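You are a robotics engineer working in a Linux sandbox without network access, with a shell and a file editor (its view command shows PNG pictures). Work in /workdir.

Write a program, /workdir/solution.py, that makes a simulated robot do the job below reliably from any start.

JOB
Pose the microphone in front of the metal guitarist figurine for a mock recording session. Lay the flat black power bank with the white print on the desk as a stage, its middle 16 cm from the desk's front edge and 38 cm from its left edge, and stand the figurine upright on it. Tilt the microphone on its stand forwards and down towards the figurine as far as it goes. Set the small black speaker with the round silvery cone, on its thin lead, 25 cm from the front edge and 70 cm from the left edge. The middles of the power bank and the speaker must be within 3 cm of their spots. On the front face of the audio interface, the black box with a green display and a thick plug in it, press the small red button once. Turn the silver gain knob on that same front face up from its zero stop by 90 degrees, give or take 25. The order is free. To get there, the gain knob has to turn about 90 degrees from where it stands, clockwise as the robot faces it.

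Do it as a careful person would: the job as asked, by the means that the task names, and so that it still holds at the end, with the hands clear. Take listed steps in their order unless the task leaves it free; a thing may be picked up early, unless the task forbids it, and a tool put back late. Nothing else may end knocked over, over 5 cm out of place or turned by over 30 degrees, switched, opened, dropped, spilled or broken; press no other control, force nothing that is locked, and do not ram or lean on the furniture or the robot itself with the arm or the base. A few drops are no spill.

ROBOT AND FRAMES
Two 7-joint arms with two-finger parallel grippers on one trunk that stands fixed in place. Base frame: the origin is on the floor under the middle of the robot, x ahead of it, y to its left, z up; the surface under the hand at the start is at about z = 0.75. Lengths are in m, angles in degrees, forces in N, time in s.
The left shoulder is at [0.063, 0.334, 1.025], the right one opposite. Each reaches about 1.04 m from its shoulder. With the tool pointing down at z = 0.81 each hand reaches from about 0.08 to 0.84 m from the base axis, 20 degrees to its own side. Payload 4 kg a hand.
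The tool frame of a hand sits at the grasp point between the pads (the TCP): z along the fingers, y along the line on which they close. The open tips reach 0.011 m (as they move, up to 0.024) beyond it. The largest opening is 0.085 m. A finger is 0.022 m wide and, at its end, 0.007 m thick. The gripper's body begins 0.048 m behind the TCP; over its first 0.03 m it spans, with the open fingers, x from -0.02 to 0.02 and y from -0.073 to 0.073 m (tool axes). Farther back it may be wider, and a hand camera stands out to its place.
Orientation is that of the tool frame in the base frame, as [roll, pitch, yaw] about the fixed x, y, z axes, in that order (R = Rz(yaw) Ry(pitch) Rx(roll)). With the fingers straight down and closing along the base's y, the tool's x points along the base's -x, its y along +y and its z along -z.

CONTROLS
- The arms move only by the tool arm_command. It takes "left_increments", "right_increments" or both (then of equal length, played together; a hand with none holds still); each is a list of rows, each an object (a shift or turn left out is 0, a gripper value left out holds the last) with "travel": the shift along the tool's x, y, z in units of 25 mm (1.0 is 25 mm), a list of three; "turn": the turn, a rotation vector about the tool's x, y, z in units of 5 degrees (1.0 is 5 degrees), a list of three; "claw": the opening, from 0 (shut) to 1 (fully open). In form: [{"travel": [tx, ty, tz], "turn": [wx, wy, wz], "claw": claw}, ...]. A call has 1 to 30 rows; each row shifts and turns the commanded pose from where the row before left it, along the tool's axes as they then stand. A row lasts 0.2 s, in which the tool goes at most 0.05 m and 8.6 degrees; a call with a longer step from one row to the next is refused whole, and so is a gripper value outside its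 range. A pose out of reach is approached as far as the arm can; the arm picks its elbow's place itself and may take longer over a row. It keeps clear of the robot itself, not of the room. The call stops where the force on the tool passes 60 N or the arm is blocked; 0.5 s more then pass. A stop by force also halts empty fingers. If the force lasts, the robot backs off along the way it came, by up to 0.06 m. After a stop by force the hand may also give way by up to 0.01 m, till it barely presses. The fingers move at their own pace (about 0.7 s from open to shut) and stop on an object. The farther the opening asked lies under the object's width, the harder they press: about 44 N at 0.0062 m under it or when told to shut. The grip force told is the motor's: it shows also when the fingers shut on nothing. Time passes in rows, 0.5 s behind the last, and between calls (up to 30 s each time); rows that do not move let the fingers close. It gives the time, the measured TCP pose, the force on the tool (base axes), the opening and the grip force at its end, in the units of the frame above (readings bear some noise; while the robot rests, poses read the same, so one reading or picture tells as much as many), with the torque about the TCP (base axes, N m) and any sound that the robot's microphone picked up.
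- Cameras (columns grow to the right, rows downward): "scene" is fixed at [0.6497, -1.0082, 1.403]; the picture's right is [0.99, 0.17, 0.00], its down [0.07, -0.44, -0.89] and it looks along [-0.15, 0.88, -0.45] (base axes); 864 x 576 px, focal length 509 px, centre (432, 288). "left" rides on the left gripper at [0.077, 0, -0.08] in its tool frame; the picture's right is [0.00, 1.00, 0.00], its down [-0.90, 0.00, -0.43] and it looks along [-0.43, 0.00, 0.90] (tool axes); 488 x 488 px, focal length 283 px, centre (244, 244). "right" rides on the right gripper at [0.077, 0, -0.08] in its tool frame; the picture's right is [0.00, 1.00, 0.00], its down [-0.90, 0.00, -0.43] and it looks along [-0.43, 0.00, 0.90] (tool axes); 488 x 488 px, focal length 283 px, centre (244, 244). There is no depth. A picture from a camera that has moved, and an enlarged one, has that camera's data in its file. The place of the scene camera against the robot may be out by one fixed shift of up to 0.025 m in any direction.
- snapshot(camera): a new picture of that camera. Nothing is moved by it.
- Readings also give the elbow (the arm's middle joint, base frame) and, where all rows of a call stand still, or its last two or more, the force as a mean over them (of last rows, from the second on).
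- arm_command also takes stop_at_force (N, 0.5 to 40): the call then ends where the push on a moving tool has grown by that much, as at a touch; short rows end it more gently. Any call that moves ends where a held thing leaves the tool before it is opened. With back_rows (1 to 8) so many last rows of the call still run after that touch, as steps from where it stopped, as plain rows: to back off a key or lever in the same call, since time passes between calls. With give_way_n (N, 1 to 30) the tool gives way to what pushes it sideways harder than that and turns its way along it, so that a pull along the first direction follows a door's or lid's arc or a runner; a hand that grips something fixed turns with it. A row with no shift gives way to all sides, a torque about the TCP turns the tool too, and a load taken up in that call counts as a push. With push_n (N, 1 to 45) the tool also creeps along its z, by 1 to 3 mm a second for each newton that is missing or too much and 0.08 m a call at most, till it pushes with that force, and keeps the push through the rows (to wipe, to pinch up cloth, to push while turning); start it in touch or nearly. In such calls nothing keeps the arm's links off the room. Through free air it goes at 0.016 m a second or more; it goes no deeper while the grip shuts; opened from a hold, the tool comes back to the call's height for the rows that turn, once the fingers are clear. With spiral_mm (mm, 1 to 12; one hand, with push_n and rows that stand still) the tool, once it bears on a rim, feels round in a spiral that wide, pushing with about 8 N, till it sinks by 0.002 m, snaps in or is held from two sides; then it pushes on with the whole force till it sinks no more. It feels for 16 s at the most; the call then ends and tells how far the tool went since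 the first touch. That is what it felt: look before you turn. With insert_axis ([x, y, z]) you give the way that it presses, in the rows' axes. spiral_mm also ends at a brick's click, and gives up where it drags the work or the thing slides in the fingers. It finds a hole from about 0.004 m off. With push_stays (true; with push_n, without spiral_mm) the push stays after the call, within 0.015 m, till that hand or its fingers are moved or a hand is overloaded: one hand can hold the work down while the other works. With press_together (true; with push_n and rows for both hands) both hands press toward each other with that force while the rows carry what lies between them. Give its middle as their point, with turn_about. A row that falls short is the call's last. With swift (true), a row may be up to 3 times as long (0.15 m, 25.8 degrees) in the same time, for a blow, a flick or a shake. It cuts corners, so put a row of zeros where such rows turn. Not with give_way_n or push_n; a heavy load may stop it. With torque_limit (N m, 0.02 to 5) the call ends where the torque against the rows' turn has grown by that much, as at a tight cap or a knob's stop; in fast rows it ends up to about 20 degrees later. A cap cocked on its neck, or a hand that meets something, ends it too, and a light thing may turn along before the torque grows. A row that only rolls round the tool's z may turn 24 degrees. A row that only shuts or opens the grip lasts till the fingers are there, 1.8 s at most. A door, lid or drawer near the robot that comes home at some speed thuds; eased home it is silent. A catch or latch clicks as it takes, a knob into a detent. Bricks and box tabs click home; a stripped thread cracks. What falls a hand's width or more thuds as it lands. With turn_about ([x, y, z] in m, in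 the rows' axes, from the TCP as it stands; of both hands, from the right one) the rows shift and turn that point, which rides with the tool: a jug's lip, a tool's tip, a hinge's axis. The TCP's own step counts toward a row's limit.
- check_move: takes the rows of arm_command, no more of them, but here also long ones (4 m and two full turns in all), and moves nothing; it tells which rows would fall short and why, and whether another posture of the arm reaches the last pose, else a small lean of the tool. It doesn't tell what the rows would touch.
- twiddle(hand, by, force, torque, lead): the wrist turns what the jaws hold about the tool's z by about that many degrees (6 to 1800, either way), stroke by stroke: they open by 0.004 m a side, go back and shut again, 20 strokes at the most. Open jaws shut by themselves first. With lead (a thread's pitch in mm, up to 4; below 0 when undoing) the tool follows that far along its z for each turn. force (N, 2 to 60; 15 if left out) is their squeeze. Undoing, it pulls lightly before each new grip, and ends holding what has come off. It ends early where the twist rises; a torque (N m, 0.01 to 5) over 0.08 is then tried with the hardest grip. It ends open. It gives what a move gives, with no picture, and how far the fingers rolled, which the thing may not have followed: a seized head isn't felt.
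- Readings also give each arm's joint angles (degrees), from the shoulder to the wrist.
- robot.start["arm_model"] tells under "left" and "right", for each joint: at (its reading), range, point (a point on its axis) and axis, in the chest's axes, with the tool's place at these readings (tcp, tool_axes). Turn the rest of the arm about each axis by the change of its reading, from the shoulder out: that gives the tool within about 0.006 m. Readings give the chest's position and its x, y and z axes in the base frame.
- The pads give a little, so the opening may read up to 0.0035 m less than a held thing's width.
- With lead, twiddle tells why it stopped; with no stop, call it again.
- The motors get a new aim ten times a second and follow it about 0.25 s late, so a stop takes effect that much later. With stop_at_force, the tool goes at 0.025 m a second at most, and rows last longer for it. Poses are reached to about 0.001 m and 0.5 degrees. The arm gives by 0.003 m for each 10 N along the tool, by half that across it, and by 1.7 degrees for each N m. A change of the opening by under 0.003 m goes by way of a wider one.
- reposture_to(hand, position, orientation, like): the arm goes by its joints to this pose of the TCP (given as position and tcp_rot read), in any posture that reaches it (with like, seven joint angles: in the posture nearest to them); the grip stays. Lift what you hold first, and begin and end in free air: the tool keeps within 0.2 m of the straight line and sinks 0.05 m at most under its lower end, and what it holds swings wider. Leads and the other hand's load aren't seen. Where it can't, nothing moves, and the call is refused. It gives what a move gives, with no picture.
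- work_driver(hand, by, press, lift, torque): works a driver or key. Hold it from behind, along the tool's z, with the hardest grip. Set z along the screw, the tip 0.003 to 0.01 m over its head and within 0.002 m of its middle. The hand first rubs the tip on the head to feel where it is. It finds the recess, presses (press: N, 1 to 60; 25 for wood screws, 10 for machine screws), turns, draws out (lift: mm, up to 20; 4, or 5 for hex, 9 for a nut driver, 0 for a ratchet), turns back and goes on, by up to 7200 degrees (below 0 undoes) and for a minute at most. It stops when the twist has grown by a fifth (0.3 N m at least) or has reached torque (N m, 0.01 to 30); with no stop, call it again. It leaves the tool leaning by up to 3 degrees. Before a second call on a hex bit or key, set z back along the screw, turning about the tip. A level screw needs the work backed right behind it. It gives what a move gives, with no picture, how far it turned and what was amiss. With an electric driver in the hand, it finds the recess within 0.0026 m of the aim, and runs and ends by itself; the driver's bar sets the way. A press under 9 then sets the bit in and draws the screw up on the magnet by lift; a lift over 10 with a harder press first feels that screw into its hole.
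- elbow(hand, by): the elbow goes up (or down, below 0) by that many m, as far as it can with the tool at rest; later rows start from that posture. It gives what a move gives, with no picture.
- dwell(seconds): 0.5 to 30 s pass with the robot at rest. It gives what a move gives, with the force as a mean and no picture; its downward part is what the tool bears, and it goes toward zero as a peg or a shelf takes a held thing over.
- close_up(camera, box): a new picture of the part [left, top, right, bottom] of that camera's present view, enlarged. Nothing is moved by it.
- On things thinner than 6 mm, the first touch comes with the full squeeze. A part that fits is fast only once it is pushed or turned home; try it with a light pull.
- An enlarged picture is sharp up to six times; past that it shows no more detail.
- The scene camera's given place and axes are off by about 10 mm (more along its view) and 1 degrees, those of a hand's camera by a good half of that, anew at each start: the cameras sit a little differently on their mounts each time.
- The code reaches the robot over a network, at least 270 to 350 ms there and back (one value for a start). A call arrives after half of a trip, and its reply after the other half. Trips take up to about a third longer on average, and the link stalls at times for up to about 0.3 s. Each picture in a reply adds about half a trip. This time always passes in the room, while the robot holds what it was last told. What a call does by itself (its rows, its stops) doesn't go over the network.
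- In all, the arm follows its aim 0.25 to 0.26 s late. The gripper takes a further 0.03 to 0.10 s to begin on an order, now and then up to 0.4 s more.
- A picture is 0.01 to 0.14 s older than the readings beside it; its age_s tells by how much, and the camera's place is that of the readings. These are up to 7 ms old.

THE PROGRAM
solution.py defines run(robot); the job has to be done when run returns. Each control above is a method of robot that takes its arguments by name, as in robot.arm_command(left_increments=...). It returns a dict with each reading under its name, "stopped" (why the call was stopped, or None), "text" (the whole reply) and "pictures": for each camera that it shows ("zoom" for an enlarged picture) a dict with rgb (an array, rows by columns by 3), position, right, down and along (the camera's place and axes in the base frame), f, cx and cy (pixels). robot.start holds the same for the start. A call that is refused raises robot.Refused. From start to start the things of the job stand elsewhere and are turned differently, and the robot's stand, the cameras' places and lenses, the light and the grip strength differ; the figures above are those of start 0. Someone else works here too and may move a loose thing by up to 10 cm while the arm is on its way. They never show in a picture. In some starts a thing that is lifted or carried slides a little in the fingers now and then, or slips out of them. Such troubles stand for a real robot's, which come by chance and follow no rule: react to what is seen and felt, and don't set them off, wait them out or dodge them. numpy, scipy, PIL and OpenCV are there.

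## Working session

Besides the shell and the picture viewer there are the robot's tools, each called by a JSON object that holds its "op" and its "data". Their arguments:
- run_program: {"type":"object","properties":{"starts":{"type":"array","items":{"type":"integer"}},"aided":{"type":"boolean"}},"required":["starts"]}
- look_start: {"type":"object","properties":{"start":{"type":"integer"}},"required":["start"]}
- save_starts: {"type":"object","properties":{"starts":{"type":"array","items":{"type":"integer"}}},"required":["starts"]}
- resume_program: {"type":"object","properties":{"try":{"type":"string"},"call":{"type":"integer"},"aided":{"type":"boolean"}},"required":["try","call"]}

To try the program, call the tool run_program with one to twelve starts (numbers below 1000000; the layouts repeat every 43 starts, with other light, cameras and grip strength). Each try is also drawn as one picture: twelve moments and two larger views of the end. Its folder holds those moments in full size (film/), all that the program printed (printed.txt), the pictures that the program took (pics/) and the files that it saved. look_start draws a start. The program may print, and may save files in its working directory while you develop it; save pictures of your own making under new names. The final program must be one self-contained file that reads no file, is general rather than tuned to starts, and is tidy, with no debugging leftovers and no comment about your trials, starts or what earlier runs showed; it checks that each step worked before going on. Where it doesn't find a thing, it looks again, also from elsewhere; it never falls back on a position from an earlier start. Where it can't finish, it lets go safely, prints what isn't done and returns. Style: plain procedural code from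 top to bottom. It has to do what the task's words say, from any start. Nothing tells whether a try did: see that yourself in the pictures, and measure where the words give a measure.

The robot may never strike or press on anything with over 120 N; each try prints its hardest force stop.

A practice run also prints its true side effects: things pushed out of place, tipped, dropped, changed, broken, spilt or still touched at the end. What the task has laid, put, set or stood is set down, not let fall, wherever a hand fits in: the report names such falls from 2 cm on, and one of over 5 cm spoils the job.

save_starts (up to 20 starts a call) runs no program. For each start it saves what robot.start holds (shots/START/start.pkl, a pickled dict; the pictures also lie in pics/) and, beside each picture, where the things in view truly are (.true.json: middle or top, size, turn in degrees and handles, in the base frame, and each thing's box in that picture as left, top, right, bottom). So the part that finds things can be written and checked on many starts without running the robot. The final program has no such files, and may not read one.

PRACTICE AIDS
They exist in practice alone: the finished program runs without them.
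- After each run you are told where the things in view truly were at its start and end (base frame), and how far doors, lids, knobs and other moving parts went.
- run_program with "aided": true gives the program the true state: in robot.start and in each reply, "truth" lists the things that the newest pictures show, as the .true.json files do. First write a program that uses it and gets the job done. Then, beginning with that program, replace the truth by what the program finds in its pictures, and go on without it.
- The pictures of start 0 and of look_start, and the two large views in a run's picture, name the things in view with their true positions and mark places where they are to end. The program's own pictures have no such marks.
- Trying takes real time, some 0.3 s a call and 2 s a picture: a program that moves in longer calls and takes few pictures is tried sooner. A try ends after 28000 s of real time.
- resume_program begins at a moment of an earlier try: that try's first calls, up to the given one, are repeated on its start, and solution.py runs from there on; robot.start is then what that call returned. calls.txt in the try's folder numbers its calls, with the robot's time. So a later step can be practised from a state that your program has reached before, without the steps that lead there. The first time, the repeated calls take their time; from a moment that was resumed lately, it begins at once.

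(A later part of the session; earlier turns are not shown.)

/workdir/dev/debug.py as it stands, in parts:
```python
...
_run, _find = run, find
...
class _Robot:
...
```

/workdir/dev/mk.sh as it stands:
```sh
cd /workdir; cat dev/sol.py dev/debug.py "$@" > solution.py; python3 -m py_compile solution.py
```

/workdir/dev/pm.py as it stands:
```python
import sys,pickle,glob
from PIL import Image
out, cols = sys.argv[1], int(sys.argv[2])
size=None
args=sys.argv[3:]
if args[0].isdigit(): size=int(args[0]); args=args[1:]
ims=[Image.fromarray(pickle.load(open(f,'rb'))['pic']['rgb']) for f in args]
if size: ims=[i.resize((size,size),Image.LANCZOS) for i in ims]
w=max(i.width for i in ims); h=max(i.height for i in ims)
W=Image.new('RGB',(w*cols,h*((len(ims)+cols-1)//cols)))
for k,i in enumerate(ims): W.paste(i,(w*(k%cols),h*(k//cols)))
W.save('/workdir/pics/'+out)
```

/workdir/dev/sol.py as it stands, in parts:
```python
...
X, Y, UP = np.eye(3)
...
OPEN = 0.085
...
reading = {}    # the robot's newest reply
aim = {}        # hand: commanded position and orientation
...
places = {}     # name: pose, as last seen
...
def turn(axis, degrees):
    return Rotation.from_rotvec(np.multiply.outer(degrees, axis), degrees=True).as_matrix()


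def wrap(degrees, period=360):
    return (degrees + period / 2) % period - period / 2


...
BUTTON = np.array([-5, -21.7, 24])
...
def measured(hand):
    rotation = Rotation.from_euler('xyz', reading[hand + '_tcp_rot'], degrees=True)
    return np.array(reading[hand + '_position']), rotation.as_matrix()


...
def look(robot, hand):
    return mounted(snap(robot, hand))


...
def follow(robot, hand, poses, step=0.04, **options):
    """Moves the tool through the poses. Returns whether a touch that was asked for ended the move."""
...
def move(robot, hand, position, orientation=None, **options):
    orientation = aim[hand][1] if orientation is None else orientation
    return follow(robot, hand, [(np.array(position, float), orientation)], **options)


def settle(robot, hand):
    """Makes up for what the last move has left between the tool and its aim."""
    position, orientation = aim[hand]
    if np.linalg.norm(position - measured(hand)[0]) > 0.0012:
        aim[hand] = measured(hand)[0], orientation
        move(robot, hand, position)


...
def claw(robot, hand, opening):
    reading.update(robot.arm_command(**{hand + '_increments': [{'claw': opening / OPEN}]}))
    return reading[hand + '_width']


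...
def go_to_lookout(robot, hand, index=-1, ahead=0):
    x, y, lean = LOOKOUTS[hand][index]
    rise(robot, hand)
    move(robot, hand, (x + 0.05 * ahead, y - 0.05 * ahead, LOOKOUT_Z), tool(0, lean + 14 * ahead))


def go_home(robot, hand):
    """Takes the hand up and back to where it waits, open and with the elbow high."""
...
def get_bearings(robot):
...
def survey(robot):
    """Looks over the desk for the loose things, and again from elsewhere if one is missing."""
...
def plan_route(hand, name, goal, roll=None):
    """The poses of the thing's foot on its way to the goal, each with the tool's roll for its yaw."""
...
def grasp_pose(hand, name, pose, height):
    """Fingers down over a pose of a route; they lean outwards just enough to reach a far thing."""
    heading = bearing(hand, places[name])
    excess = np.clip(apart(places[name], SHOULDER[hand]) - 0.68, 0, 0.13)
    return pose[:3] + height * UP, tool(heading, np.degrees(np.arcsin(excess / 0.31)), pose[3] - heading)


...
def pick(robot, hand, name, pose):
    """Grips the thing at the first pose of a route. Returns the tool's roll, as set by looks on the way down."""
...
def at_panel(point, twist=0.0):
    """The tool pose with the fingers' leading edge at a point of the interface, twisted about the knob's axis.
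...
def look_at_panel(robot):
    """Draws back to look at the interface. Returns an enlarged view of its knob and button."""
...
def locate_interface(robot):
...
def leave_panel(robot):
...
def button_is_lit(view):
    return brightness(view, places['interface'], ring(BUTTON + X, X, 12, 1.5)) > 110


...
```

```bash
cd /workdir/runs; S='s/ q \[[^]]*\] e \[[^]]*\]//; s/ mi-[^ ]* / /; s/ph-0.0 //; s/ga0.0 //'; for n in 6 7 17; do echo == $n; grep -E "pick/claw|bring|set_down|take_along" 022_start$n/log.txt | grep -v "w 0.0[578]" | sed -e "$S" | cut -c1-215 | head -32; done
```

```text
== 6
30 66 pick/claw l [0.436, -0.1394, 0.9319] F [0.8, -0.7, 0.8] w 0.028   
31 68 bring/take_along l [0.4357, -0.1389, 0.9652] F [-0.1, -0.4, -2.8] w 0.028 p[0.403,-0.016,0.76]-90/0 g[0.429,-0.147,0.872]-124/0 s[0.68,-0.197,0.758]145/0  
32 70 bring/take_along l [0.4344, -0.1843, 0.9648] F [-0.3, -0.5, 0.2] w 0.0224 p[0.403,-0.016,0.76]-90/0 g[0.309,-0.168,0.763]-91/94 s[0.68,-0.197,0.758]145/0 stopped in row 6 (left hand): the held thing left the t
65 147 pick/claw l [0.4027, -0.0165, 0.7703] F [-0.7, 0.3, 2.9] w 0.0659 p[0.403,-0.017,0.76]-90/0 g[0.309,-0.168,0.763]-91/94 s[0.68,-0.197,0.758]145/0  
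66 149 bring/take_along l [0.4036, -0.0157, 0.7886] F [-0.5, -0.1, -2.6] w 0.0659 p[0.404,-0.016,0.778]-90/0 g[0.309,-0.168,0.763]-91/94 s[0.68,-0.197,0.758]145/0  
100 226 pick/claw l [0.4045, 0.0585, 0.7718] F [-0.9, -0.7, 2.2] w 0.0663 p[0.405,0.058,0.76]-124/0 g[0.309,-0.168,0.763]-91/94 s[0.68,-0.197,0.758]145/0  
101 227 bring/take_along l [0.4041, 0.0587, 0.7898] F [-0.6, -0.5, -2.0] w 0.0663 p[0.404,0.058,0.778]-124/0 g[0.309,-0.168,0.763]-91/94 s[0.68,-0.197,0.758]145/0  
102 230 bring/take_along l [0.4187, 0.1848, 0.7887] F [-0.3, -0.3, -2.1] w 0.0663 p[0.419,0.184,0.777]-180/0 g[0.309,-0.168,0.763]-91/94 s[0.68,-0.197,0.758]145/0  
103 230 bring/take_along l [0.4187, 0.1841, 0.7881] F [0.1, 0.3, -1.5] w 0.0663 p[0.419,0.184,0.776]-180/0 g[0.309,-0.168,0.763]-91/94 s[0.68,-0.197,0.758]145/0  
104 232 bring/settle l [0.4214, 0.1846, 0.7896] F [-1.0, -0.1, -2.5] w 0.0663 p[0.421,0.184,0.778]-180/0 g[0.309,-0.168,0.763]-91/94 s[0.68,-0.197,0.758]145/0  
105 235 bring/set_down l [0.4213, 0.1841, 0.7722] F [-0.1, -0.2, -2.1] w 0.0663 p[0.421,0.184,0.76]-180/0 g[0.309,-0.168,0.763]-91/94 s[0.68,-0.197,0.758]145/0 stopped in row 12 (left hand): the force on the tool ch
137 314 pick/claw r [0.6785, -0.197, 0.7767] F [0.4, 0.1, -0.3] w 0.0309 p[0.421,0.184,0.76]-180/0 g[0.309,-0.168,0.763]-91/94 s[0.679,-0.198,0.758]144/0  
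138 316 bring/take_along r [0.6782, -0.1957, 0.7913] F [-0.1, -0.4, 0.1] w 0.0309 p[0.421,0.184,0.76]-180/0 g[0.309,-0.168,0.763]-91/94 s[0.679,-0.196,0.773]144/0  
139 319 bring/take_along r [0.5091, -0.1356, 0.7906] F [0.1, -0.1, 0.2] w 0.0309 p[0.421,0.184,0.76]-180/0 g[0.309,-0.168,0.763]-91/94 s[0.51,-0.136,0.77]145/1  
140 320 bring/take_along r [0.5092, -0.1358, 0.7905] F [-0.3, -1.1, 1.1] w 0.0309   
141 321 bring/settle r [0.5104, -0.1351, 0.7921] F [0.1, -0.3, 0.8] w 0.0309 p[0.421,0.184,0.76]-180/0 g[0.309,-0.168,0.763]-91/94 s[0.511,-0.136,0.771]145/1  
142 324 bring/set_down r [0.5102, -0.135, 0.7789] F [0.0, 0.6, 0.6] w 0.0309 p[0.421,0.184,0.76]-180/0 g[0.309,-0.168,0.763]-91/94 s[0.511,-0.136,0.758]145/1 stopped in row 10 (right hand): the force on the tool cha
== 7
29 62 pick/claw l [0.4124, 0.176, 0.772] F [-0.2, 0.5, 2.3] w 0.0658   
30 64 bring/take_along l [0.4129, 0.1766, 0.7902] F [0.0, 0.6, -2.0] w 0.0658 p[0.413,0.177,0.778]-90/0 g[0.366,-0.09,0.839]-112/0 s[0.573,-0.274,0.758]-73/0  
31 68 bring/take_along l [0.37, 0.2332, 0.7898] F [0.2, 0.2, -2.7] w 0.0658 p[0.37,0.232,0.778]-180/0 g[0.366,-0.09,0.839]-112/0 s[0.573,-0.274,0.758]-73/0  
32 69 bring/take_along l [0.3702, 0.2333, 0.7896] F [-0.7, 0.4, -1.1] w 0.0658 p[0.37,0.233,0.778]180/0 g[0.366,-0.09,0.839]-112/0 s[0.573,-0.274,0.758]-73/0  
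33 72 bring/set_down l [0.3694, 0.233, 0.7725] F [0.1, -2.1, -2.3] w 0.0658 p[0.37,0.233,0.76]180/0 g[0.366,-0.09,0.839]-112/0 s[0.573,-0.274,0.758]-73/0 stopped in row 11 (left hand): the force on the tool changed 
57 122 pick/claw l [0.3705, -0.0816, 0.9299] F [0.7, -0.1, 0.1] w 0.0277   
58 124 bring/take_along l [0.3707, -0.0815, 0.9642] F [-0.1, 0.4, 0.5] w 0.0359 p[0.37,0.233,0.76]180/0 g[0.372,-0.084,0.841]-113/4 s[0.573,-0.274,0.758]-73/0  
59 125 bring/take_along l [0.3702, -0.0817, 0.9646] F [0.0, -0.6, -0.3] w 0.022 p[0.37,0.233,0.76]180/0 g[0.372,-0.09,0.839]-113/0 s[0.573,-0.274,0.758]-73/0 stopped in row 1 (left hand): the held thing left the too
83 176 pick/claw l [0.3773, -0.0812, 0.9309] F [-0.4, 0.3, 0.7] w 0.0278   
84 177 bring/take_along l [0.3771, -0.0811, 0.9651] F [-0.6, 0.3, -1.7] w 0.0278 p[0.37,0.233,0.76]180/0 g[0.372,-0.089,0.873]-113/0 s[0.573,-0.274,0.758]-73/0  
85 185 bring/take_along l [0.3736, 0.0771, 0.9648] F [-0.5, 0.0, -3.1] w 0.0278 p[0.37,0.233,0.76]180/0 g[0.382,0.073,0.873]-23/0 s[0.573,-0.274,0.758]-73/0  
86 192 bring/take_along l [0.3696, 0.232, 0.9662] F [0.5, 0.0, -2.5] w 0.0278 p[0.37,0.233,0.76]180/0 g[0.374,0.24,0.874]64/0 s[0.573,-0.274,0.758]-73/0  
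87 PIC 087_bring-check_place.pkl
88 194 bring/take_along l [0.3696, 0.2318, 0.9643] F [-0.3, 0.6, -2.9] w 0.0278 p[0.37,0.233,0.76]180/0 g[0.374,0.24,0.872]65/0 s[0.573,-0.274,0.758]-73/0  
89 196 bring/set_down l [0.3704, 0.2316, 0.9512] F [-0.4, 1.3, -2.3] w 0.0278 p[0.37,0.233,0.76]180/0 g[0.375,0.24,0.859]65/0 s[0.573,-0.274,0.758]-73/0 stopped in row 9 (left hand): the force on the tool changed by
113 249 pick/claw r [0.5727, -0.2741, 0.7773] F [-0.2, -0.4, -1.0] w 0.0311   
114 251 bring/take_along r [0.5731, -0.2747, 0.7923] F [0.9, -0.3, 0.2] w 0.0311 p[0.37,0.233,0.76]180/0 g[0.374,0.24,0.859]65/0 s[0.573,-0.275,0.773]-73/0  
115 254 bring/take_along r [0.4602, -0.0864, 0.7922] F [0.1, -0.3, -0.2] w 0.0311 p[0.37,0.233,0.76]180/0 g[0.374,0.24,0.859]65/0 s[0.46,-0.087,0.773]-73/0  
116 255 bring/take_along r [0.4596, -0.0866, 0.7922] F [0.5, -0.6, 0.9] w 0.0311   
117 258 bring/set_down r [0.4593, -0.0859, 0.7772] F [-0.8, 0.0, 0.2] w 0.0311 p[0.37,0.233,0.76]180/0 g[0.374,0.24,0.859]65/0 s[0.459,-0.086,0.758]-73/0 stopped in row 11 (right hand): the force on the tool changed
== 17
30 65 pick/claw l [0.3664, 0.0004, 0.7713] F [-0.3, -0.1, 2.0] w 0.0661   
31 66 bring/take_along l [0.3668, 0.0004, 0.7887] F [0.5, 0.0, -2.5] w 0.0661 p[0.367,0.0,0.777]-90/0 g[0.396,-0.174,0.839]116/0 s[0.585,-0.272,0.758]-109/0  
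57 117 pick/claw l [0.3766, 0.0264, 0.7714] F [-0.3, 1.1, 2.2] w 0.066   
58 119 bring/take_along l [0.3773, 0.0268, 0.7898] F [-0.3, 0.4, -1.4] w 0.066 p[0.378,0.026,0.778]-107/0 g[0.396,-0.174,0.839]116/0 s[0.585,-0.272,0.758]-109/0  
104 216 pick/claw l [0.3319, -0.0023, 0.7714] F [-0.9, 0.7, -0.2] w 0.0659   
105 217 bring/take_along l [0.3314, -0.002, 0.7905] F [-0.9, -0.4, -1.8] w 0.0659 p[0.332,-0.003,0.779]-135/0 g[0.396,-0.174,0.839]116/0 s[0.585,-0.272,0.758]-109/0  
106 220 bring/take_along l [0.4196, 0.1332, 0.7906] F [0.6, -0.1, -1.6] w 0.0659 p[0.42,0.132,0.779]180/0 g[0.396,-0.174,0.839]116/0 s[0.585,-0.272,0.758]-109/0  
107 221 bring/take_along l [0.4195, 0.1335, 0.7905] F [-0.7, 0.0, -1.7] w 0.0659   
108 222 bring/settle l [0.4218, 0.1341, 0.7887] F [-0.1, 0.7, -2.5] w 0.0659 p[0.422,0.133,0.777]180/0 g[0.396,-0.174,0.839]116/0 s[0.585,-0.272,0.758]-109/0  
109 225 bring/set_down l [0.4231, 0.1344, 0.7718] F [1.0, 0.3, -1.2] w 0.0659 p[0.423,0.133,0.76]180/0 g[0.396,-0.174,0.839]116/0 s[0.585,-0.272,0.758]-109/0 stopped in row 11 (left hand): the force on the tool chan
134 278 pick/claw l [0.3997, -0.1837, 0.9304] F [0.0, 0.6, 1.2] w 0.028   
135 280 bring/take_along l [0.3978, -0.1836, 0.9654] F [-0.4, -0.5, -3.8] w 0.028 p[0.423,0.133,0.76]180/0 g[0.394,-0.174,0.873]116/0 s[0.585,-0.272,0.758]-109/0  
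136 282 bring/take_along l [0.4021, -0.1408, 0.9649] F [0.1, 0.1, 0.1] w 0.0227 p[0.423,0.133,0.76]180/0 g[0.396,-0.166,0.839]113/0 s[0.585,-0.272,0.758]-109/0 stopped in row 7 (left hand): the held thing left the t
260 478 pick/claw l [0.3985, -0.1743, 0.9306] F [-0.1, 0.2, -0.2] w 0.0279 p[0.423,0.133,0.76]180/0 g[0.396,-0.165,0.839]113/0 mi25.0 ga89.1 s[0.585,-0.272,0.758]-109/0  
261 480 bring/take_along l [0.3988, -0.174, 0.9649] F [0.4, 0.8, -2.5] w 0.0279 p[0.423,0.133,0.76]180/0 g[0.396,-0.165,0.873]113/0 mi25.0 ga89.1 s[0.585,-0.272,0.758]-109/0  
262 487 bring/take_along l [0.4165, 0.0634, 0.9628] F [0.4, 0.1, -3.1] w 0.0279 p[0.423,0.133,0.76]180/0 g[0.42,0.072,0.871]76/0 mi25.0 ga89.1 s[0.585,-0.272,0.758]-109/0  
263 489 bring/take_along l [0.42, 0.134, 0.9625] F [-0.3, -0.3, -3.8] w 0.0279 p[0.423,0.133,0.76]180/0 g[0.426,0.142,0.871]64/0 mi25.0 ga89.1 s[0.585,-0.272,0.758]-109/0  
264 PIC 264_bring-check_place.pkl
265 491 bring/take_along l [0.4221, 0.1321, 0.9654] F [-0.3, 0.0, -2.7] w 0.0279 p[0.423,0.133,0.76]180/0 g[0.427,0.14,0.874]64/0 mi25.0 ga89.1 s[0.585,-0.272,0.758]-109/0  
266 494 bring/set_down l [0.4222, 0.1319, 0.9504] F [1.3, 0.0, -3.2] w 0.0279 p[0.423,0.133,0.76]180/0 g[0.427,0.14,0.859]64/0 mi25.0 ga89.1 s[0.585,-0.272,0.758]-109/0 stopped in row 10 (left hand): the force on th
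290 543 pick/claw r [0.5843, -0.2726, 0.7766] F [-0.5, 0.0, 0.3] w 0.0306 p[0.423,0.133,0.76]180/0 g[0.427,0.14,0.859]64/0 mi25.0 ga89.1 s[0.584,-0.273,0.759]-108/0  
291 544 bring/take_along r [0.5849, -0.2724, 0.7915] F [1.0, 1.2, -0.6] w 0.0306 p[0.423,0.133,0.76]180/0 g[0.427,0.14,0.859]64/0 mi25.0 ga89.1 s[0.585,-0.273,0.774]-108/0  
292 547 bring/take_along r [0.5109, -0.1861, 0.7908] F [0.5, 0.0, 0.2] w 0.0306 p[0.423,0.133,0.76]180/0 g[0.427,0.14,0.859]64/0 mi25.0 ga89.1 s[0.511,-0.186,0.773]-108/0  
293 548 bring/take_along r [0.5107, -0.1864, 0.7904] F [-0.1, -0.7, 0.1] w 0.0306 p[0.423,0.133,0.76]180/0 g[0.427,0.14,0.859]64/0 mi25.0 ga89.1 s[0.511,-0.187,0.772]-108/0  
294 549 bring/settle r [0.5118, -0.1859, 0.7927] F [-0.9, 0.3, -0.2] w 0.0306 p[0.423,0.133,0.76]180/0 g[0.427,0.14,0.859]64/0 mi25.0 ga89.1 s[0.512,-0.186,0.775]-108/0  
295 552 bring/set_down r [0.5119, -0.1853, 0.776] F [-0.2, 0.4, -0.1] w 0.0306 p[0.423,0.133,0.76]180/0 g[0.427,0.14,0.859]64/0 mi25.0 ga89.1 s[0.512,-0.186,0.758]-108/0 stopped in row 11 (right hand): the force on 
```

```bash
cd /workdir/runs; S='s/ q \[[^]]*\] e \[[^]]*\]//; s/[pgs]\[[^ ]* //g'; for n in 13; do echo == $n; grep -E "push_button|BUTTON|FIND interface" 022_start$n/log.txt | sed -e "$S" | cut -c1-215; done; for n in 1 2 5 6 7 14 15 16 17 18 19; do echo -n "$n: "; grep -E "push_button|BUTTON" 022_start$n/log.txt | grep -o -E "ph[-0-9.]+|click|BUTTON_IS_LIT .*" | tr '\n' ' '; echo; done
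```

```text
== 13
   FIND interface 1 ([0.8973, -0.0511, 0.75, 9.2878], [0.67, 0.66, 0.4]) 0.6s
   FIND interface 1 ([0.8972, -0.0519, 0.75, 8.9244], [0.71, 0.73, 0.5]) 0.2s
   FIND interface 1 ([0.8974, -0.055, 0.75, 10.4737], [0.77, 0.73, 0.48]) 0.1s
   FIND interface 1 ([0.8983, -0.0545, 0.75, 10.7416], [0.66, 0.64, 0.39]) 0.6s
   FIND interface 1 ([0.8976, -0.0544, 0.75, 10.3], [0.73, 0.74, 0.48]) 0.1s
    BUTTON_IS_LIT 0.0
178 357 push_button/claw r [0.7808, -0.075, 0.8666] F [0.3, 0.1, -0.1] w 0.0001   
179 359 press_button/push_button r [0.8618, -0.0827, 0.7872] F [0.7, 0.5, -0.2] w 0.0001   
180 360 push_button/settle r [0.861, -0.0841, 0.7858] F [-1.3, 0.1, -0.4] w 0.0001   
181 362 press_button/push_button r [0.8707, -0.0812, 0.7853] F [-0.7, 0.4, -0.1] w 0.0001   
182 363 press_button/push_button r [0.8756, -0.0805, 0.7848] F [-1.6, 1.1, 1.1] w 0.0001 mi-20.0 ph0.0015 ga91.7  
183 364 press_button/push_button r [0.8769, -0.0807, 0.7848] F [-3.6, 0.9, 0.6] w 0.0001 mi-20.0 ph0.0027 ga91.7  ['heard: click']
184 366 press_button/push_button r [0.864, -0.083, 0.7839] F [0.8, 0.1, 0.6] w 0.0001 mi-20.0 ph-0.0 ga91.7  
185 369 press_button/push_button r [0.8638, -0.0829, 0.7839] F [0.5, -0.4, -0.2] w 0.0001   
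   FIND interface 1 ([0.8976, -0.0542, 0.75, 10.2876], [0.67, 0.74, 0.48]) 0.1s
    BUTTON_IS_LIT 0.0
   FIND interface 1 ([0.8983, -0.0546, 0.75, 10.7442], [0.63, 0.64, 0.48]) 0.6s
   FIND interface 1 ([0.8978, -0.054, 0.75, 10.0979], [0.68, 0.68, 0.44]) 0.1s
    BUTTON_IS_LIT 0.0
200 393 push_button/claw r [0.7825, -0.0762, 0.8662] F [0.2, 0.7, 0.2] w 0.0001   
201 395 press_button/push_button r [0.8595, -0.0831, 0.7858] F [-0.6, -0.1, 0.1] w 0.0001   
202 396 push_button/settle r [0.8609, -0.0825, 0.7859] F [-0.3, 0.4, 0.3] w 0.0001   
203 398 press_button/push_button r [0.872, -0.0808, 0.7866] F [0.2, 0.4, -0.1] w 0.0001   
204 399 press_button/push_button r [0.8767, -0.08, 0.7865] F [-2.9, -1.8, 0.6] w 0.0001 mi-20.0 ph0.0024 ga91.7  ['heard: click']
205 400 press_button/push_button r [0.8648, -0.0822, 0.7862] F [0.4, -0.4, -0.2] w 0.0001 mi-20.0 ph-0.0 ga91.7  
206 403 press_button/push_button r [0.8649, -0.0821, 0.7863] F [-0.2, 1.5, 0.7] w 0.0001   
   FIND interface 1 ([0.8975, -0.0548, 0.75, 10.4435], [0.65, 0.76, 0.46]) 0.1s
    BUTTON_IS_LIT 1.0
1: BUTTON_IS_LIT 0.0 ph0.0013 ph0.0024 click ph-0.0 BUTTON_IS_LIT 1.0 
2: BUTTON_IS_LIT 0.0 ph0.0017 ph0.0027 click ph-0.0 BUTTON_IS_LIT 1.0 
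5: BUTTON_IS_LIT 0.0 ph0.0015 ph0.0021 click ph-0.0 BUTTON_IS_LIT 1.0 
6: BUTTON_IS_LIT 0.0 ph0.0016 ph0.0027 click ph-0.0 BUTTON_IS_LIT 1.0 
7: BUTTON_IS_LIT 0.0 ph0.0021 click ph-0.0 BUTTON_IS_LIT 1.0 
14: BUTTON_IS_LIT 0.0 ph0.0028 click ph-0.0 BUTTON_IS_LIT 1.0 
15: BUTTON_IS_LIT 0.0 ph0.002 click ph-0.0 BUTTON_IS_LIT 1.0 
16: BUTTON_IS_LIT 0.0 ph0.0028 click ph-0.0 BUTTON_IS_LIT 1.0 
17: BUTTON_IS_LIT 0.0 ph0.0018 click ph-0.0 BUTTON_IS_LIT 1.0 
18: BUTTON_IS_LIT 0.0 ph0.0014 ph0.0021 click ph-0.0 BUTTON_IS_LIT 1.0 
19: BUTTON_IS_LIT 0.0 ph0.0017 click ph-0.0 BUTTON_IS_LIT 1.0 
```

```bash
cd /workdir/dev; tail -n 40 x_btn.py xb1.py xb2.py xb3.py xb4.py | cut -c1-260; grep -n -A22 "^def tap\|^def press_button" sol_old.py | head -60
```

```text
==> x_btn.py <==

def run(robot):
    reading.update(robot.start); aim['right'] = measured('right')
    mount['right'] = MNT
    def T(n): return [t for t in reading['truth'] if t['name'].startswith(n)][0]
    def P(d, y=0, z=0): return at_panel(BUTTON + (d, y, z))
    def clicks(): return reading['text'].count('click')
    def ph(): return abs(round(T('phantom')['now'] * 1000, 1))
    def lit():
        im = look(robot, 'right')['rgb'][200:300, 220:268].astype(int)
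        return 'L' if ((im[..., 0] > 130) & (im[..., 0] > 1.7 * im[..., 1])).sum() > 5 else 'd'
    move(robot, 'right', aim['right'][0] - 0.03 * X + 0.01 * UP, step=0.01); lit()
    L(T('phantom'))
    ax = T('gain')['axis']; places['interface'] = np.r_[T('gain')['pivot'][:2], 0.75, np.degrees(np.arctan2(ax[1], ax[0]))]
    move(robot, 'right', *P(-5), step=0.005); settle(robot, 'right')
    for rep in range(4):
        move(robot, 'right', *P(-2), step=0.002); move(robot, 'right', *P(2.2), step=0.0025); t = reading['clock']; out = [ph(), clicks()]
        for k in range(7 if rep % 2 == 0 else 2): out.append(lit() + '%.1f' % (reading['clock'] - t))
        L('delay', *out)
        move(robot, 'right', *P(-5))
    d = -2
    def goto(level, pics):
        nonlocal d
        out = []; s = 1 if level > ph() else -1
        for k in range(25):
            d += 0.3 * s; move(robot, 'right', *P(d)); o = f"{ph()}{'*' * clicks()}"
            if pics and ph() > 0.7 and ph() != (out and float(out[-1][:3])): o += lit()
            out.append(o)
            if (ph() - level) * s >= 0: break
        return out
    move(robot, 'right', *P(d))
    for low in (1.3, 0, 1.1, 0, 0.9, 0.7, 1.0, 0.8, 0.6, 1.2, 0.9, 0.5, 1.0, 0.7, 0):
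        robot.dwell(seconds=2.5); s0 = lit(); o = goto(1.9, s0 == 'L'); robot.dwell(seconds=2.5); s1 = lit()
        L(s0, 'in', *o, s1, 'out', *goto(low, False))

==> xb1.py <==

def run(robot):
    reading.update(robot.start); aim['right'] = measured('right')
    places['interface'] = np.array([0.8970, -0.1021, 0.75, 8.9])
    a = turn(UP, 8.9)
    def T(n): return [t for t in reading['truth'] if t['name'].startswith(n)][0]
    def edge():
        p, R = measured('right'); return (((p + R @ FINGER_EDGE) - world(places['interface'], BUTTON)) @ a * 1000).round(1)
    def show(tag): L(tag, edge(), 'F', (np.array(reading['right_contact_force']) @ a).round(1), 'ph', T('phantom')['now'], T('gain')['pivot'], 'clicks', reading['text'].count('click'), 'stop' if reading['stopped'] else '')
    move(robot, 'right', *at_panel(KNOB + 10 * UP, 0.04), step=0.01); robot.snapshot(camera='right')
    for rep in range(2):
        move(robot, 'right', *at_panel(BUTTON, 0.005)); settle(robot, 'right')
        for d in list(np.arange(-2, 4.1, 0.4)) + list(np.arange(3.6, -2.1, -0.4)):
            move(robot, 'right', *at_panel(BUTTON, -d / 1000)); show('%.1f' % d)
        L('')

==> xb2.py <==

def run(robot):
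    reading.update(robot.start); aim['right'] = measured('right')
    a = turn(UP, 9.1)
    move(robot, 'right', aim['right'][0] - 0.035 * a[:, 0] + 0.01 * UP, step=0.01); reading.update(robot.snapshot(camera='right'))
    def T(n): return [t for t in reading['truth'] if t['name'].startswith(n)][0]
    def edge():
        p, R = measured('right'); return (((p + R @ FINGER_EDGE) - world(places['interface'], BUTTON)) @ a * 1000).round(1)
    def reset():
        ax = T('gain')['axis']; places['interface'] = np.r_[T('gain')['pivot'][:2], 0.75, np.degrees(np.arctan2(ax[1], ax[0]))]
        move(robot, 'right', *at_panel(BUTTON, 0.004)); settle(robot, 'right')
    def clicks(): return reading['text'].count('click')
    def ph(): return round(T('phantom')['now'] * 1000, 1)
    reset(); out = []
    for d in [-1, 0, .5, 1, 1.5, 2, 1.5, 1, .5, 1, 1.5, 2, 1.5, 1, .5, 0, .5, 1, 1.5, 2, 1, 0, -.5, 0, .5, 1, 1.5, 2, 1, 0, -1, 0, 1, 1.5, 2, 1, 0, -1, -1.5, 0, 1, 2, -5]:
        move(robot, 'right', *at_panel(BUTTON, -d / 1000)); out.append(f"{ph()}{'*' * clicks()}")
    L('hysteresis', *out)
    for stepmm in (0.5, 0.9):
        for rep in range(10):
            reset(); out = []
            for d in np.arange(-3 + 0.05 * rep, 5, stepmm):
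                move(robot, 'right', *at_panel(BUTTON, -d / 1000)); out.append(f"{abs(ph())}{'*' * clicks()}")
                if clicks(): break
            e = edge()
            move(robot, 'right', *at_panel(BUTTON, 0.015), step=0.01)
            L('steps', stepmm, *out, '| out', clicks(), e, T('gain')['pivot'])
    for rep in range(8):
        reset()
        move(robot, 'right', *at_panel(BUTTON, -0.0022)); out = f"{abs(ph())}{'*' * clicks()}"; e = edge()
        move(robot, 'right', *at_panel(BUTTON, 0.015), step=0.01)
        L('onerow', out, '| out', clicks(), e, T('gain')['pivot'])
    for rep in range(8):
        reset()
        move(robot, 'right', *at_panel(BUTTON, -0.0022), step=0.001); out = f"{abs(ph())}{'*' * clicks()}"; e = edge()
        move(robot, 'right', *at_panel(BUTTON, 0.015), step=0.01)
        L('slowrows', out, '| out', clicks(), e, T('gain')['pivot'])

==> xb3.py <==

def run(robot):
    reading.update(robot.start); aim['right'] = measured('right')
    a = turn(UP, 9.1)
    move(robot, 'right', aim['right'][0] - 0.035 * a[:, 0] + 0.01 * UP, step=0.01); reading.update(robot.snapshot(camera='right'))
    def T(n): return [t for t in reading['truth'] if t['name'].startswith(n)][0]
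    def edge():
        p, R = measured('right'); return (((p + R @ FINGER_EDGE) - world(places['interface'], BUTTON)) @ a * 1000).round(1)
    def P(d, y=0, z=0, yaw=0, lean=47):
        pose = places['interface']; R = tool(pose[3] + yaw, lean)
        return world(pose, BUTTON + (d, y, z)) - R @ FINGER_EDGE, R
    def reset(**g):
        ax = T('gain')['axis']; places['interface'] = np.r_[T('gain')['pivot'][:2], 0.75, np.degrees(np.arctan2(ax[1], ax[0]))]
        move(robot, 'right', *P(-6, **g)); settle(robot, 'right')
    def clicks(): return reading['text'].count('click')
    def ph(): return abs(round(T('phantom')['now'] * 1000, 1))
    def s(): return f"{ph()}{'*' * clicks()}"
    for g in (dict(), dict(y=-3.5), dict(z=-2), dict(z=2), dict(y=-6, yaw=-6)):
        for rep in range(2):
            reset(**g); out = []
            for d in np.arange(-2, 5, 0.8):
                move(robot, 'right', *P(d, **g)); out.append(s())
                if ph() > 2.1: break
            out.append('still'); follow(robot, 'right', [P(d, **g)] * 30); out.append(s()); out.append('wiggle')
            for k in range(3):
                follow(robot, 'right', [P(d, **dict(g, y=g.get('y', 0) + 0.8 * np.sin(t), z=g.get('z', 0) + 0.8 * np.sin(2 * t))) for t in np.linspace(0, 4 * np.pi, 30)]); out.append(s())
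            e = edge()
            move(robot, 'right', *P(-15, **g), step=0.01)
            L(g, *out, '| out', clicks(), e, T('gain')['pivot'])
    for depth in (2.0, 3.5):
        out = []
        for rep in range(8):
            reset()
            follow(robot, 'right', [P(depth), P(depth), P(-10)], step=0.005); out.append(clicks())
        L('poke', depth, *out, T('gain')['pivot'])

==> xb4.py <==

def run(robot):
    for h in SHOULDER:
        pickle.dump(dict(pic=robot.start['pictures'][h], hand=h, state={a: b for a, b in robot.start.items() if a != 'pictures'}), open('000_start%s.pkl' % h, 'wb'))
    R = _Robot(robot); reading.update(robot.start)
    get_bearings(R); survey(R); lookout_views(R, 1); go_to_lookout(R, 'left'); approach_panel(R); claw(robot, 'right', 0)
    a = turn(UP, 9.1)
    def T(n): return [t for t in reading['truth'] if t['name'].startswith(n)][0]
    def edge():
        p, R = measured('right'); return (((p + R @ FINGER_EDGE) - world(places['interface'], BUTTON)) @ a * 1000).round(1)
    def P(d): return at_panel(BUTTON + (d, 0, -0.7))
    def clicks(): return reading['text'].count('click')
    def ph(): return abs(round(T('phantom')['now'] * 1000, 1))
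    first = -2.0; tap = 0
    for rep in range(20):
        move(robot, 'right', *P(-5), step=0.01); settle(robot, 'right'); out = []
        for d in np.arange(first + 0.1 * (rep % 8), 9, 0.8):
            move(robot, 'right', *P(d)); out.append(f"{ph()}{'*' * clicks()}"); c = clicks()
            if c: break
        first = d - 3.6; e = edge()
        move(robot, 'right', *P(-10), step=0.01)
        L('STEPS', c + clicks(), *out, e, T('gain')['pivot'])
        move(robot, 'right', *P(-5), step=0.01); settle(robot, 'right')
        for k, d in enumerate(np.arange(tap, 9, 0.5)):
            follow(robot, 'right', [P(d - 2.5), P(d), P(d), P(-5)], step=0.02)
            if clicks(): break
        tap = d - 1.25
        L('TAPS', clicks(), k, d, T('gain')['pivot'])
```

```bash
cd /workdir/runs; for n in 0 1 2 3 4 6 7 8 9 10 11 12; do echo -n "$n: "; grep -E "button|BUTTON" 016_start$n/log.txt | grep -o -E "ph[-0-9.]+|heard[a-z:, ]*|BUTTON_[A-Z_]* .*" | tr '\n' ' '; echo; done; for r in 017_start0 018_start0 019_start0; do echo $r; cut -c1-200 $r/printed.txt | head -30; done
```

```text
0: BUTTON_IS_LIT 0.0 heard: click BUTTON_IS_LIT 0.0 BUTTON_IS_LIT 0.0 heard: click BUTTON_IS_LIT 0.0 BUTTON_IS_LIT 0.0 heard: click BUTTON_IS_LIT 0.0 BUTTON_IS_LIT 0.0 heard: click BUTTON_IS_LIT 1.0 
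1: BUTTON_IS_LIT 0.0 heard: click BUTTON_IS_LIT 1.0 
2: BUTTON_IS_LIT 0.0 heard: click BUTTON_IS_LIT 0.0 BUTTON_IS_LIT 0.0 heard: click BUTTON_IS_LIT 1.0 
3: BUTTON_IS_LIT 0.0 heard: click BUTTON_IS_LIT 1.0 
4: BUTTON_IS_LIT 0.0 heard: click BUTTON_IS_LIT 1.0 
6: BUTTON_IS_LIT 0.0 heard: click BUTTON_IS_LIT 1.0 
7: BUTTON_IS_LIT 0.0 heard: click BUTTON_IS_LIT 1.0 
8: BUTTON_IS_LIT 0.0 heard: click BUTTON_IS_LIT 0.0 BUTTON_IS_LIT 0.0 heard: click BUTTON_IS_LIT 1.0 
9: BUTTON_IS_LIT 0.0 heard: click BUTTON_IS_LIT 1.0 
10: BUTTON_IS_LIT 0.0 heard: click BUTTON_IS_LIT 1.0 
11: BUTTON_IS_LIT 0.0 heard: click BUTTON_IS_LIT 1.0 
12: BUTTON_IS_LIT 0.0 heard: click BUTTON_IS_LIT 1.0 
017_start0
018_start0
019_start0
```

```bash
cd /workdir/runs; for r in 017_start0 018_start0 019_start0; do echo $r; cut -c1-220 $r/log.txt | head -48; done
```

```text
017_start0
0.0 0.0 0.0 0.0 0.0 0.0 0.0 0.0 0.0 0.5 0.5 0.6 0.6 1.1 1.1 1.6d 1.5 1.9*d 1.9d 2.0d 2.2d 2.2d 2.2d 1.9d 1.9d 2.2d | out 0 L [0.898, -0.152, 0.774]
0.2 0.4 0.4 0.4 1.0 1.0 0.9 1.4 1.4 1.4 1.4 1.8*d 1.8d 1.8d 1.8d 2.1d 2.4d 2.4d 2.9d | out 0 d [0.898, -0.152, 0.774]
0.5 0.6 0.7 1.3 1.2 1.2 1.7d 1.6d 1.6d 2.0*d 2.2d 2.4d 2.4d 2.8d | out 0 L [0.899, -0.152, 0.774]
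0.4 0.6 0.5 1.2 0.7 1.1 1.7d 1.7d 1.3 1.9d 1.8d 1.8d 1.8d 2.1d 2.2d 2.2d 2.5d 2.5d 2.5d 2.5d 2.5d 2.9d | out 0 d [0.9, -0.153, 0.774]
0.7 0.8 0.8 0.8 0.8 0.8 0.8 0.8 0.8 1.1 1.3 1.3 1.8*d 2.0d 2.0d 2.0d 2.2d 0.4*d 0.0 0.0 0.4 0.4 0.7 0.9 0.9 0.9 | out 0 L [0.902, -0.153, 0.774]
0.1 0.0 0.0 0.7 0.7 1.3 1.2 1.7d 1.6d 1.6d 1.6d 2.0*d 2.0d 2.0d 2.8d | out 0 d [0.902, -0.153, 0.774]
0.0 0.2 0.0 0.0 0.0 0.6 0.6 0.6 1.2 1.1 1.1 1.1 1.1 1.6d 1.9*d 1.9d 2.7d | out 0 d [0.902, -0.153, 0.774]
0.4 0.3 0.3 0.3 0.9 0.9 0.9 1.4 1.4 1.8*d 1.8d 1.8d 2.1d 2.0d 2.2d 2.2d 2.2d 2.2d 2.9d | out 0 d [0.902, -0.153, 0.774]
018_start0
OK  0.0 | 0.0 0.0 1.0 [0.897, -0.152]
OK  1.0 | 1.0 0.0 [0.897, -0.152]
BAD 0.0 | 0.0 0.0 0.0 0.0* [0.897, -0.152]
OK  1.0 | 0.8 0.6 0.8 0.0 [0.897, -0.152]
BAD 0.0 | 0.0 0.0 0.0 0.0 0.0* [0.897, -0.152]
OK  0.8 | 1.0 0.6 1.0 0.0* [0.897, -0.152]
BAD 0.0 | 0.0 0.0 0.0 0.0 0.0 0.0* [0.897, -0.152]
OK  0.0 | 0.0 0.8 [0.897, -0.152]
OK  1.0 | 1.0 0.2 [0.897, -0.152]
OK  0.0 | 0.8 [0.897, -0.152]
OK  0.8 | 1.0 0.0 [0.897, -0.152]
BAD 0.0 | 0.0 0.0 0.0* [0.897, -0.152]
OK  0.0 | 0.0 0.2 0.6 [0.897, -0.152]
OK  0.4 | 0.0 [0.897, -0.152]
OK  0.9 | 0.2 [0.897, -0.152]
OK  1.0 | 0.8 0.0* [0.897, -0.152]
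BAD 0.0 | 0.0 0.0 0.0 0.0* [0.897, -0.152]
OK  0.9 | 0.2 [0.897, -0.152]
OK  0.0 | 0.8 [0.897, -0.152]
OK  0.9 | 0.8 0.0 [0.897, -0.152]
BAD 0.0 | 0.0 0.0 0.0 0.0 0.0* [0.897, -0.152]
OK  0.0 | 0.1 0.8 [0.897, -0.152]
OK  1.0 | 0.0 [0.897, -0.152]
OK  0.0 | 0.8 [0.897, -0.152]
OK  1.0 | 0.0 [0.897, -0.152]
BAD 0.0 | 0.0 0.0 0.0 0.0 0.0* [0.897, -0.152]
OK  0.8 | 1.0 0.0 [0.897, -0.152]
BAD 0.0 | 0.0 0.0* [0.897, -0.152]
OK  1.0 | 0.2 [0.897, -0.152]
OK  0.8 | 0.8 0.8 0.8 0.2 [0.897, -0.152]
OK  1.0 | 1.0 0.8 0.8 0.0* [0.897, -0.152]
BAD 0.0 | 0.0 0.0 0.0 0.0 0.0 0.0* [0.897, -0.152]
BAD 0.0 | 0.0 0.0 0.0* [0.897, -0.152]
OK  0.0 | 1.0 [0.897, -0.152]
OK  0.2 | 0.0 0.6 [0.897, -0.152]
OK  1.0 | 1.0 0.0 [0.897, -0.152]
OK  0.0 | 0.0 0.0 0.0 0.8 [0.897, -0.152]
OK  0.5 | 0.8 1.0 0.0 [0.897, -0.152]
BAD 0.0 | 0.0 0.0 0.0 0.0 0.0* [0.897, -0.152]
OK  1.0 | 0.1 [0.897, -0.152]
OK  1.0 | 0.8 1.0 0.0* [0.897, -0.152]
BAD 0.0 | 0.0 0.0 0.0 0.0 0.0 0.0 0.0 0.0* [0.898, -0.152]
BAD 0.2 | 0.0* [0.898, -0.152]
BAD 0.0 | 0.0 0.0* [0.898, -0.152]
BAD 0.0 | 0.0 0.0* [0.898, -0.152]
OK  1.0 | 0.0 [0.898, -0.152]
BAD 0.0 | 0.0 0.0* [0.898, -0.152]
OK  0.4 | 1.0 0.0 [0.898, -0.152]
019_start0
{'name': 'phantom power button', 'centre': [0.898, -0.174, 0.774], 'handles': [[0.896, -0.174, 0.774]], 'moves': 'slides', 'axis': [0.99, 0.16, 0.0], 'now': -0.0, 'shut_open': [0.0, 0.003]}
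delay 3.0 1 d0.0 d0.0 d0.0 L0.0 L0.0 L0.0 L0.0
delay 2.1 1 d0.0 d0.0
delay 2.8 1 d0.0 d0.0 d0.0 L0.0 L0.0 L0.0 L0.0
delay 2.4 1 d0.0 d0.0
d in 0.0 0.0 0.0 0.0 0.0 0.0 0.6 0.3 1.1 0.4 0.9 1.1 1.7 2.2* L out 1.8 1.8 1.3
L in 0.8L 1.3d 2.2*d d out 1.8 1.8 1.4 0.7 0.8 0.6 0.3 0.0
d in 0.0 0.0 0.0 0.0 0.4 0.4 1.0 1.0 1.0 1.4 2.0* L out 2.2 2.3 1.6 1.7 1.7 1.6** 0.8
d in 1.1* 1.0 1.0 1.5 1.4 1.8* 1.8 1.8 2.3 d out 2.4 1.8 1.8 1.8 1.3 1.3 0.9 0.9 0.6 0.3 0.2 0.0
d in 0.0 0.0 0.0 0.0 0.0 0.0 0.0 0.0 0.0 0.5 0.9 1.6 1.6 1.9* L out 2.8 2.1 2.3 1.6 1.7 1.3 0.7
L in 1.1d 1.7*d 1.3d 1.6***d 1.5d 0.6 0.1 0.1 0.1 0.1 0.2 0.2 0.2 0.4 0.4 0.4 0.4 0.4 1.5d 1.6d 2.0*d d out 1.3 1.3 1.1 0.8 0.5
d in 0.3 0.3 0.1 0.1 0.1 0.3 0.3 0.3 0.3 1.0 1.0 1.0 1.0 1.0 1.7 1.6 2.1* L out 2.6 2.6 2.6 1.7 2.1 1.6 1.5 1.0
L in 1.5L 1.5 1.8*L 1.8 1.8 1.8 2.4L L out 2.5 2.2 2.0 2.0 1.0 0.4
L in 1.1d 1.6d 1.2d 1.1d 1.5d 1.7*d 1.6d 1.7d 1.5d 1.5 1.5 1.5 1.5 1.2*d 0.8****d 0.4 0.4 0.5 0.5 0.5 1.3d 1.4d 2.0*L L out 0.9 0.7 0.4
L in 0.7 1.4d 0.9d 1.8*d 1.8 1.9L L out 1.9 1.4 1.4 1.0
L in 0.7 1.1L 1.4d 1.5d 1.4d 1.7d 1.6d 1.7d 1.1*d 0.8d 0.7 0.7 1.2d 1.2 1.2 1.3d 2.3*L L out 1.5 0.8
L in 1.4L 1.3*d 0.7*** 1.0L 1.2d 1.6d 1.1d 0.7 0.9d 1.5**d 0.9d 1.5L 1.2L 1.5d 1.0d 1.4*d 1.1d 1.4**d 1.6d 1.7L 2.0*d d out 2.1 2.1 2.1 2.1 1.3 1.3 0.0
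L in 0.0 0.0 0.4 0.3 0.3 0.3 0.3 0.3 0.4 0.4 0.4 0.4 0.5 0.5 0.5 0.5 1.2d 1.1d 1.9*d 1.3d 1.7*d 1.9d d out 2.4 2.4 2.4 2.4 1.3 1.0
L in 0.2 0.1 0.7 1.2d 1.2 1.2 1.6d 1.9*d d out 1.7 1.6 1.7 1.7 1.7 1.3 1.5 1.2 1.1 0.9 0.6
d in 0.0 0.0 0.0 0.0 0.1 0.1 0.5 0.5 1.1 1.3 1.3 1.4 1.4 1.5 1.6 1.6 2.4* d out 2.4 2.4 2.4 2.4 2.4 1.9 2.2 1.4 1.0 1.0 0.7 0.7 0.7 0.4 0.0
```

```bash
cd /workdir/runs; ls 022_start13/*panel* ; cd ../dev; python3 pm.py b13.png 4 300 $(ls ../runs/022_start13/*panel-enlarge* | awk 'NR%2==0' | tail -4); grep -n "^18[0-9]\|^ *18[0-9]" ../runs/022_start13/calls.txt | cut -c1-400
```

```text
022_start13/143_turn_gain_up-look_at_panel.pkl
022_start13/144_look_at_panel-enlarge.pkl
022_start13/145_look_at_panel-enlarge.pkl
022_start13/165_turn_gain_up-look_at_panel.pkl
022_start13/166_look_at_panel-enlarge.pkl
022_start13/167_look_at_panel-enlarge.pkl
022_start13/175_press_button-look_at_panel.pkl
022_start13/176_look_at_panel-enlarge.pkl
022_start13/177_look_at_panel-enlarge.pkl
022_start13/187_press_button-look_at_panel.pkl
022_start13/188_look_at_panel-enlarge.pkl
022_start13/189_look_at_panel-enlarge.pkl
022_start13/197_press_button-look_at_panel.pkl
022_start13/198_look_at_panel-enlarge.pkl
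022_start13/199_look_at_panel-enlarge.pkl
022_start13/208_press_button-look_at_panel.pkl
022_start13/209_look_at_panel-enlarge.pkl
022_start13/210_look_at_panel-enlarge.pkl
180:180 360.2 s arm_command
181:181 361.6 s arm_command
182:182 362.9 s arm_command
183:183 363.9 s arm_command
184:184 365.7 s arm_command
185:185 368.6 s dwell
186:186 371.2 s arm_command
187:187 371.5 s snapshot
188:188 372.0 s close_up
189:189 372.6 s close_up
```

View /workdir/pics/b13.png

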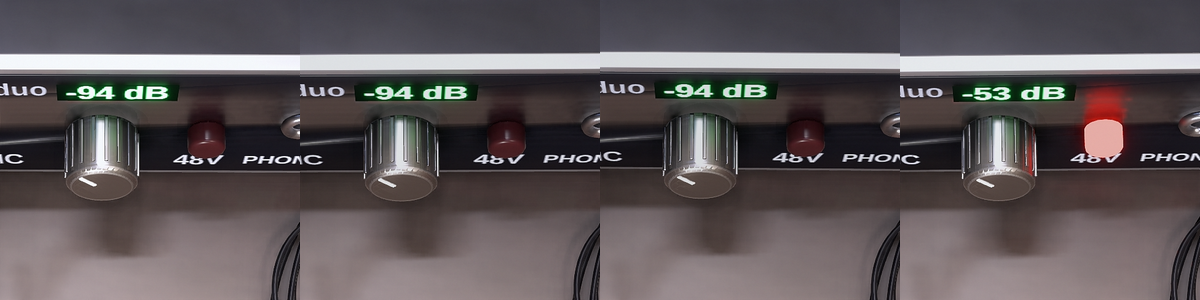

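```bash
cd /workdir/dev; cat > x_stat.py <<'EOF'

def run(robot):
    R = _Robot(robot); reading.update(robot.start)
    S = open('stat.txt', 'w')
    def W(*a): print(*a, file=S, flush=True)
    get_bearings(R)
    def T(n): return [t for t in reading['truth'] if t['name'].startswith(n)][0]
    def P(d): return at_panel(BUTTON + d * X)
    locate_interface(robot); claw(robot, 'right', 0)
    lit = button_is_lit(look_at_panel(robot))
    for rep in range(24):
        v = 'ABC'[rep % 3] if rep < 12 else 'BCA'[rep % 3]
        p0 = places['interface'].copy()
        for gap in (15, 4):
            move(robot, 'right', *P(-gap), step=gap / 1000); settle(robot, 'right')
        if v == 'A':
            move(robot, 'right', *P(2.6), step=0.004); c = reading['text'].count('click'); ph = T('phantom')['now']
            move(robot, 'right', *P(-12)); c += reading['text'].count('click')
        elif v == 'B':
            follow(robot, 'right', [P(-0.7), P(2.8), P(2.8), P(2.8), P(-12)]); c = reading['text'].count('click'); ph = ''
        else:
            follow(robot, 'right', [P(-0.7), P(3.6), P(3.6), P(-12)]); c = reading['text'].count('click'); ph = ''
        robot.dwell(seconds=1)
        now = button_is_lit(look_at_panel(robot))
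        W('BTN', v, 'OK' if now != lit else 'BAD', 'clicks', c, 'lit', int(now), ph, ((places['interface'] - p0) * (1000, 1000, 0, 1)).round(1)); lit = now
    leave_panel(robot)
    survey(R); h = 'left'; name = 'figurine'
    route = plan_route(h, name, places[name]); roll = pick(R, h, name, route[0])
    look(robot, h)
    for lift in [0.015] * 6 + [0.034] * 8:
        p = aim[h][0].copy()
        move(robot, h, p + lift * UP, step=0.01)
        g0 = T('guitarist')
        try: claw(robot, h, 0.036)
        except Exception as e: W(e)
        reading.update(robot.dwell(seconds=1.5)); claw(robot, h, OPEN); aim[h] = measured(h)
        move(robot, h, p + 0.035 * UP); look(robot, h)
        g = T('guitarist')
        W('DROP', lift, g0['centre'], g0['yaw'], g0['tilt'], '->', g['centre'], g['yaw'], g['tilt'])
        if g['tilt'] > 20: break
        places[name] = _find([look(robot, h)], name, places[name], (0.06, 0.06, 0, 180), (0.002, 0.002, 0, 10))
        roll = roll + wrap(places[name][3] - roll, 180); pose = np.r_[places[name][:3], roll]
        claw(robot, h, 0.07); move(robot, h, *grasp_pose(h, name, pose, 0.216)); move(robot, h, *grasp_pose(h, name, pose, 0.181), step=0.01); settle(robot, h); claw(robot, h, 0.0225)
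    else:
        claw(robot, h, 0.07); p = aim[h][0].copy(); move(robot, h, p + 0.04 * UP); claw(robot, h, 0)
        a = np.random.default_rng(int(abs(p[1]) * 1e5)).uniform(-110, 110); w = turn(UP, a) @ X
        move(robot, h, p + 0.04 * UP - 0.045 * w); move(robot, h, p - 0.045 * w); move(robot, h, p + 0.07 * w, step=0.015)
        reading.update(robot.dwell(seconds=2)); W('PUSHED', a)
    go_home(R, h); survey(R)
    look(robot, 'left'); go_to_lookout(robot, 'left', 0); look(robot, 'left'); W('LYING', T('guitarist'))
EOF
sh mk.sh dev/x_stat.py
```

```text
(no output)
```

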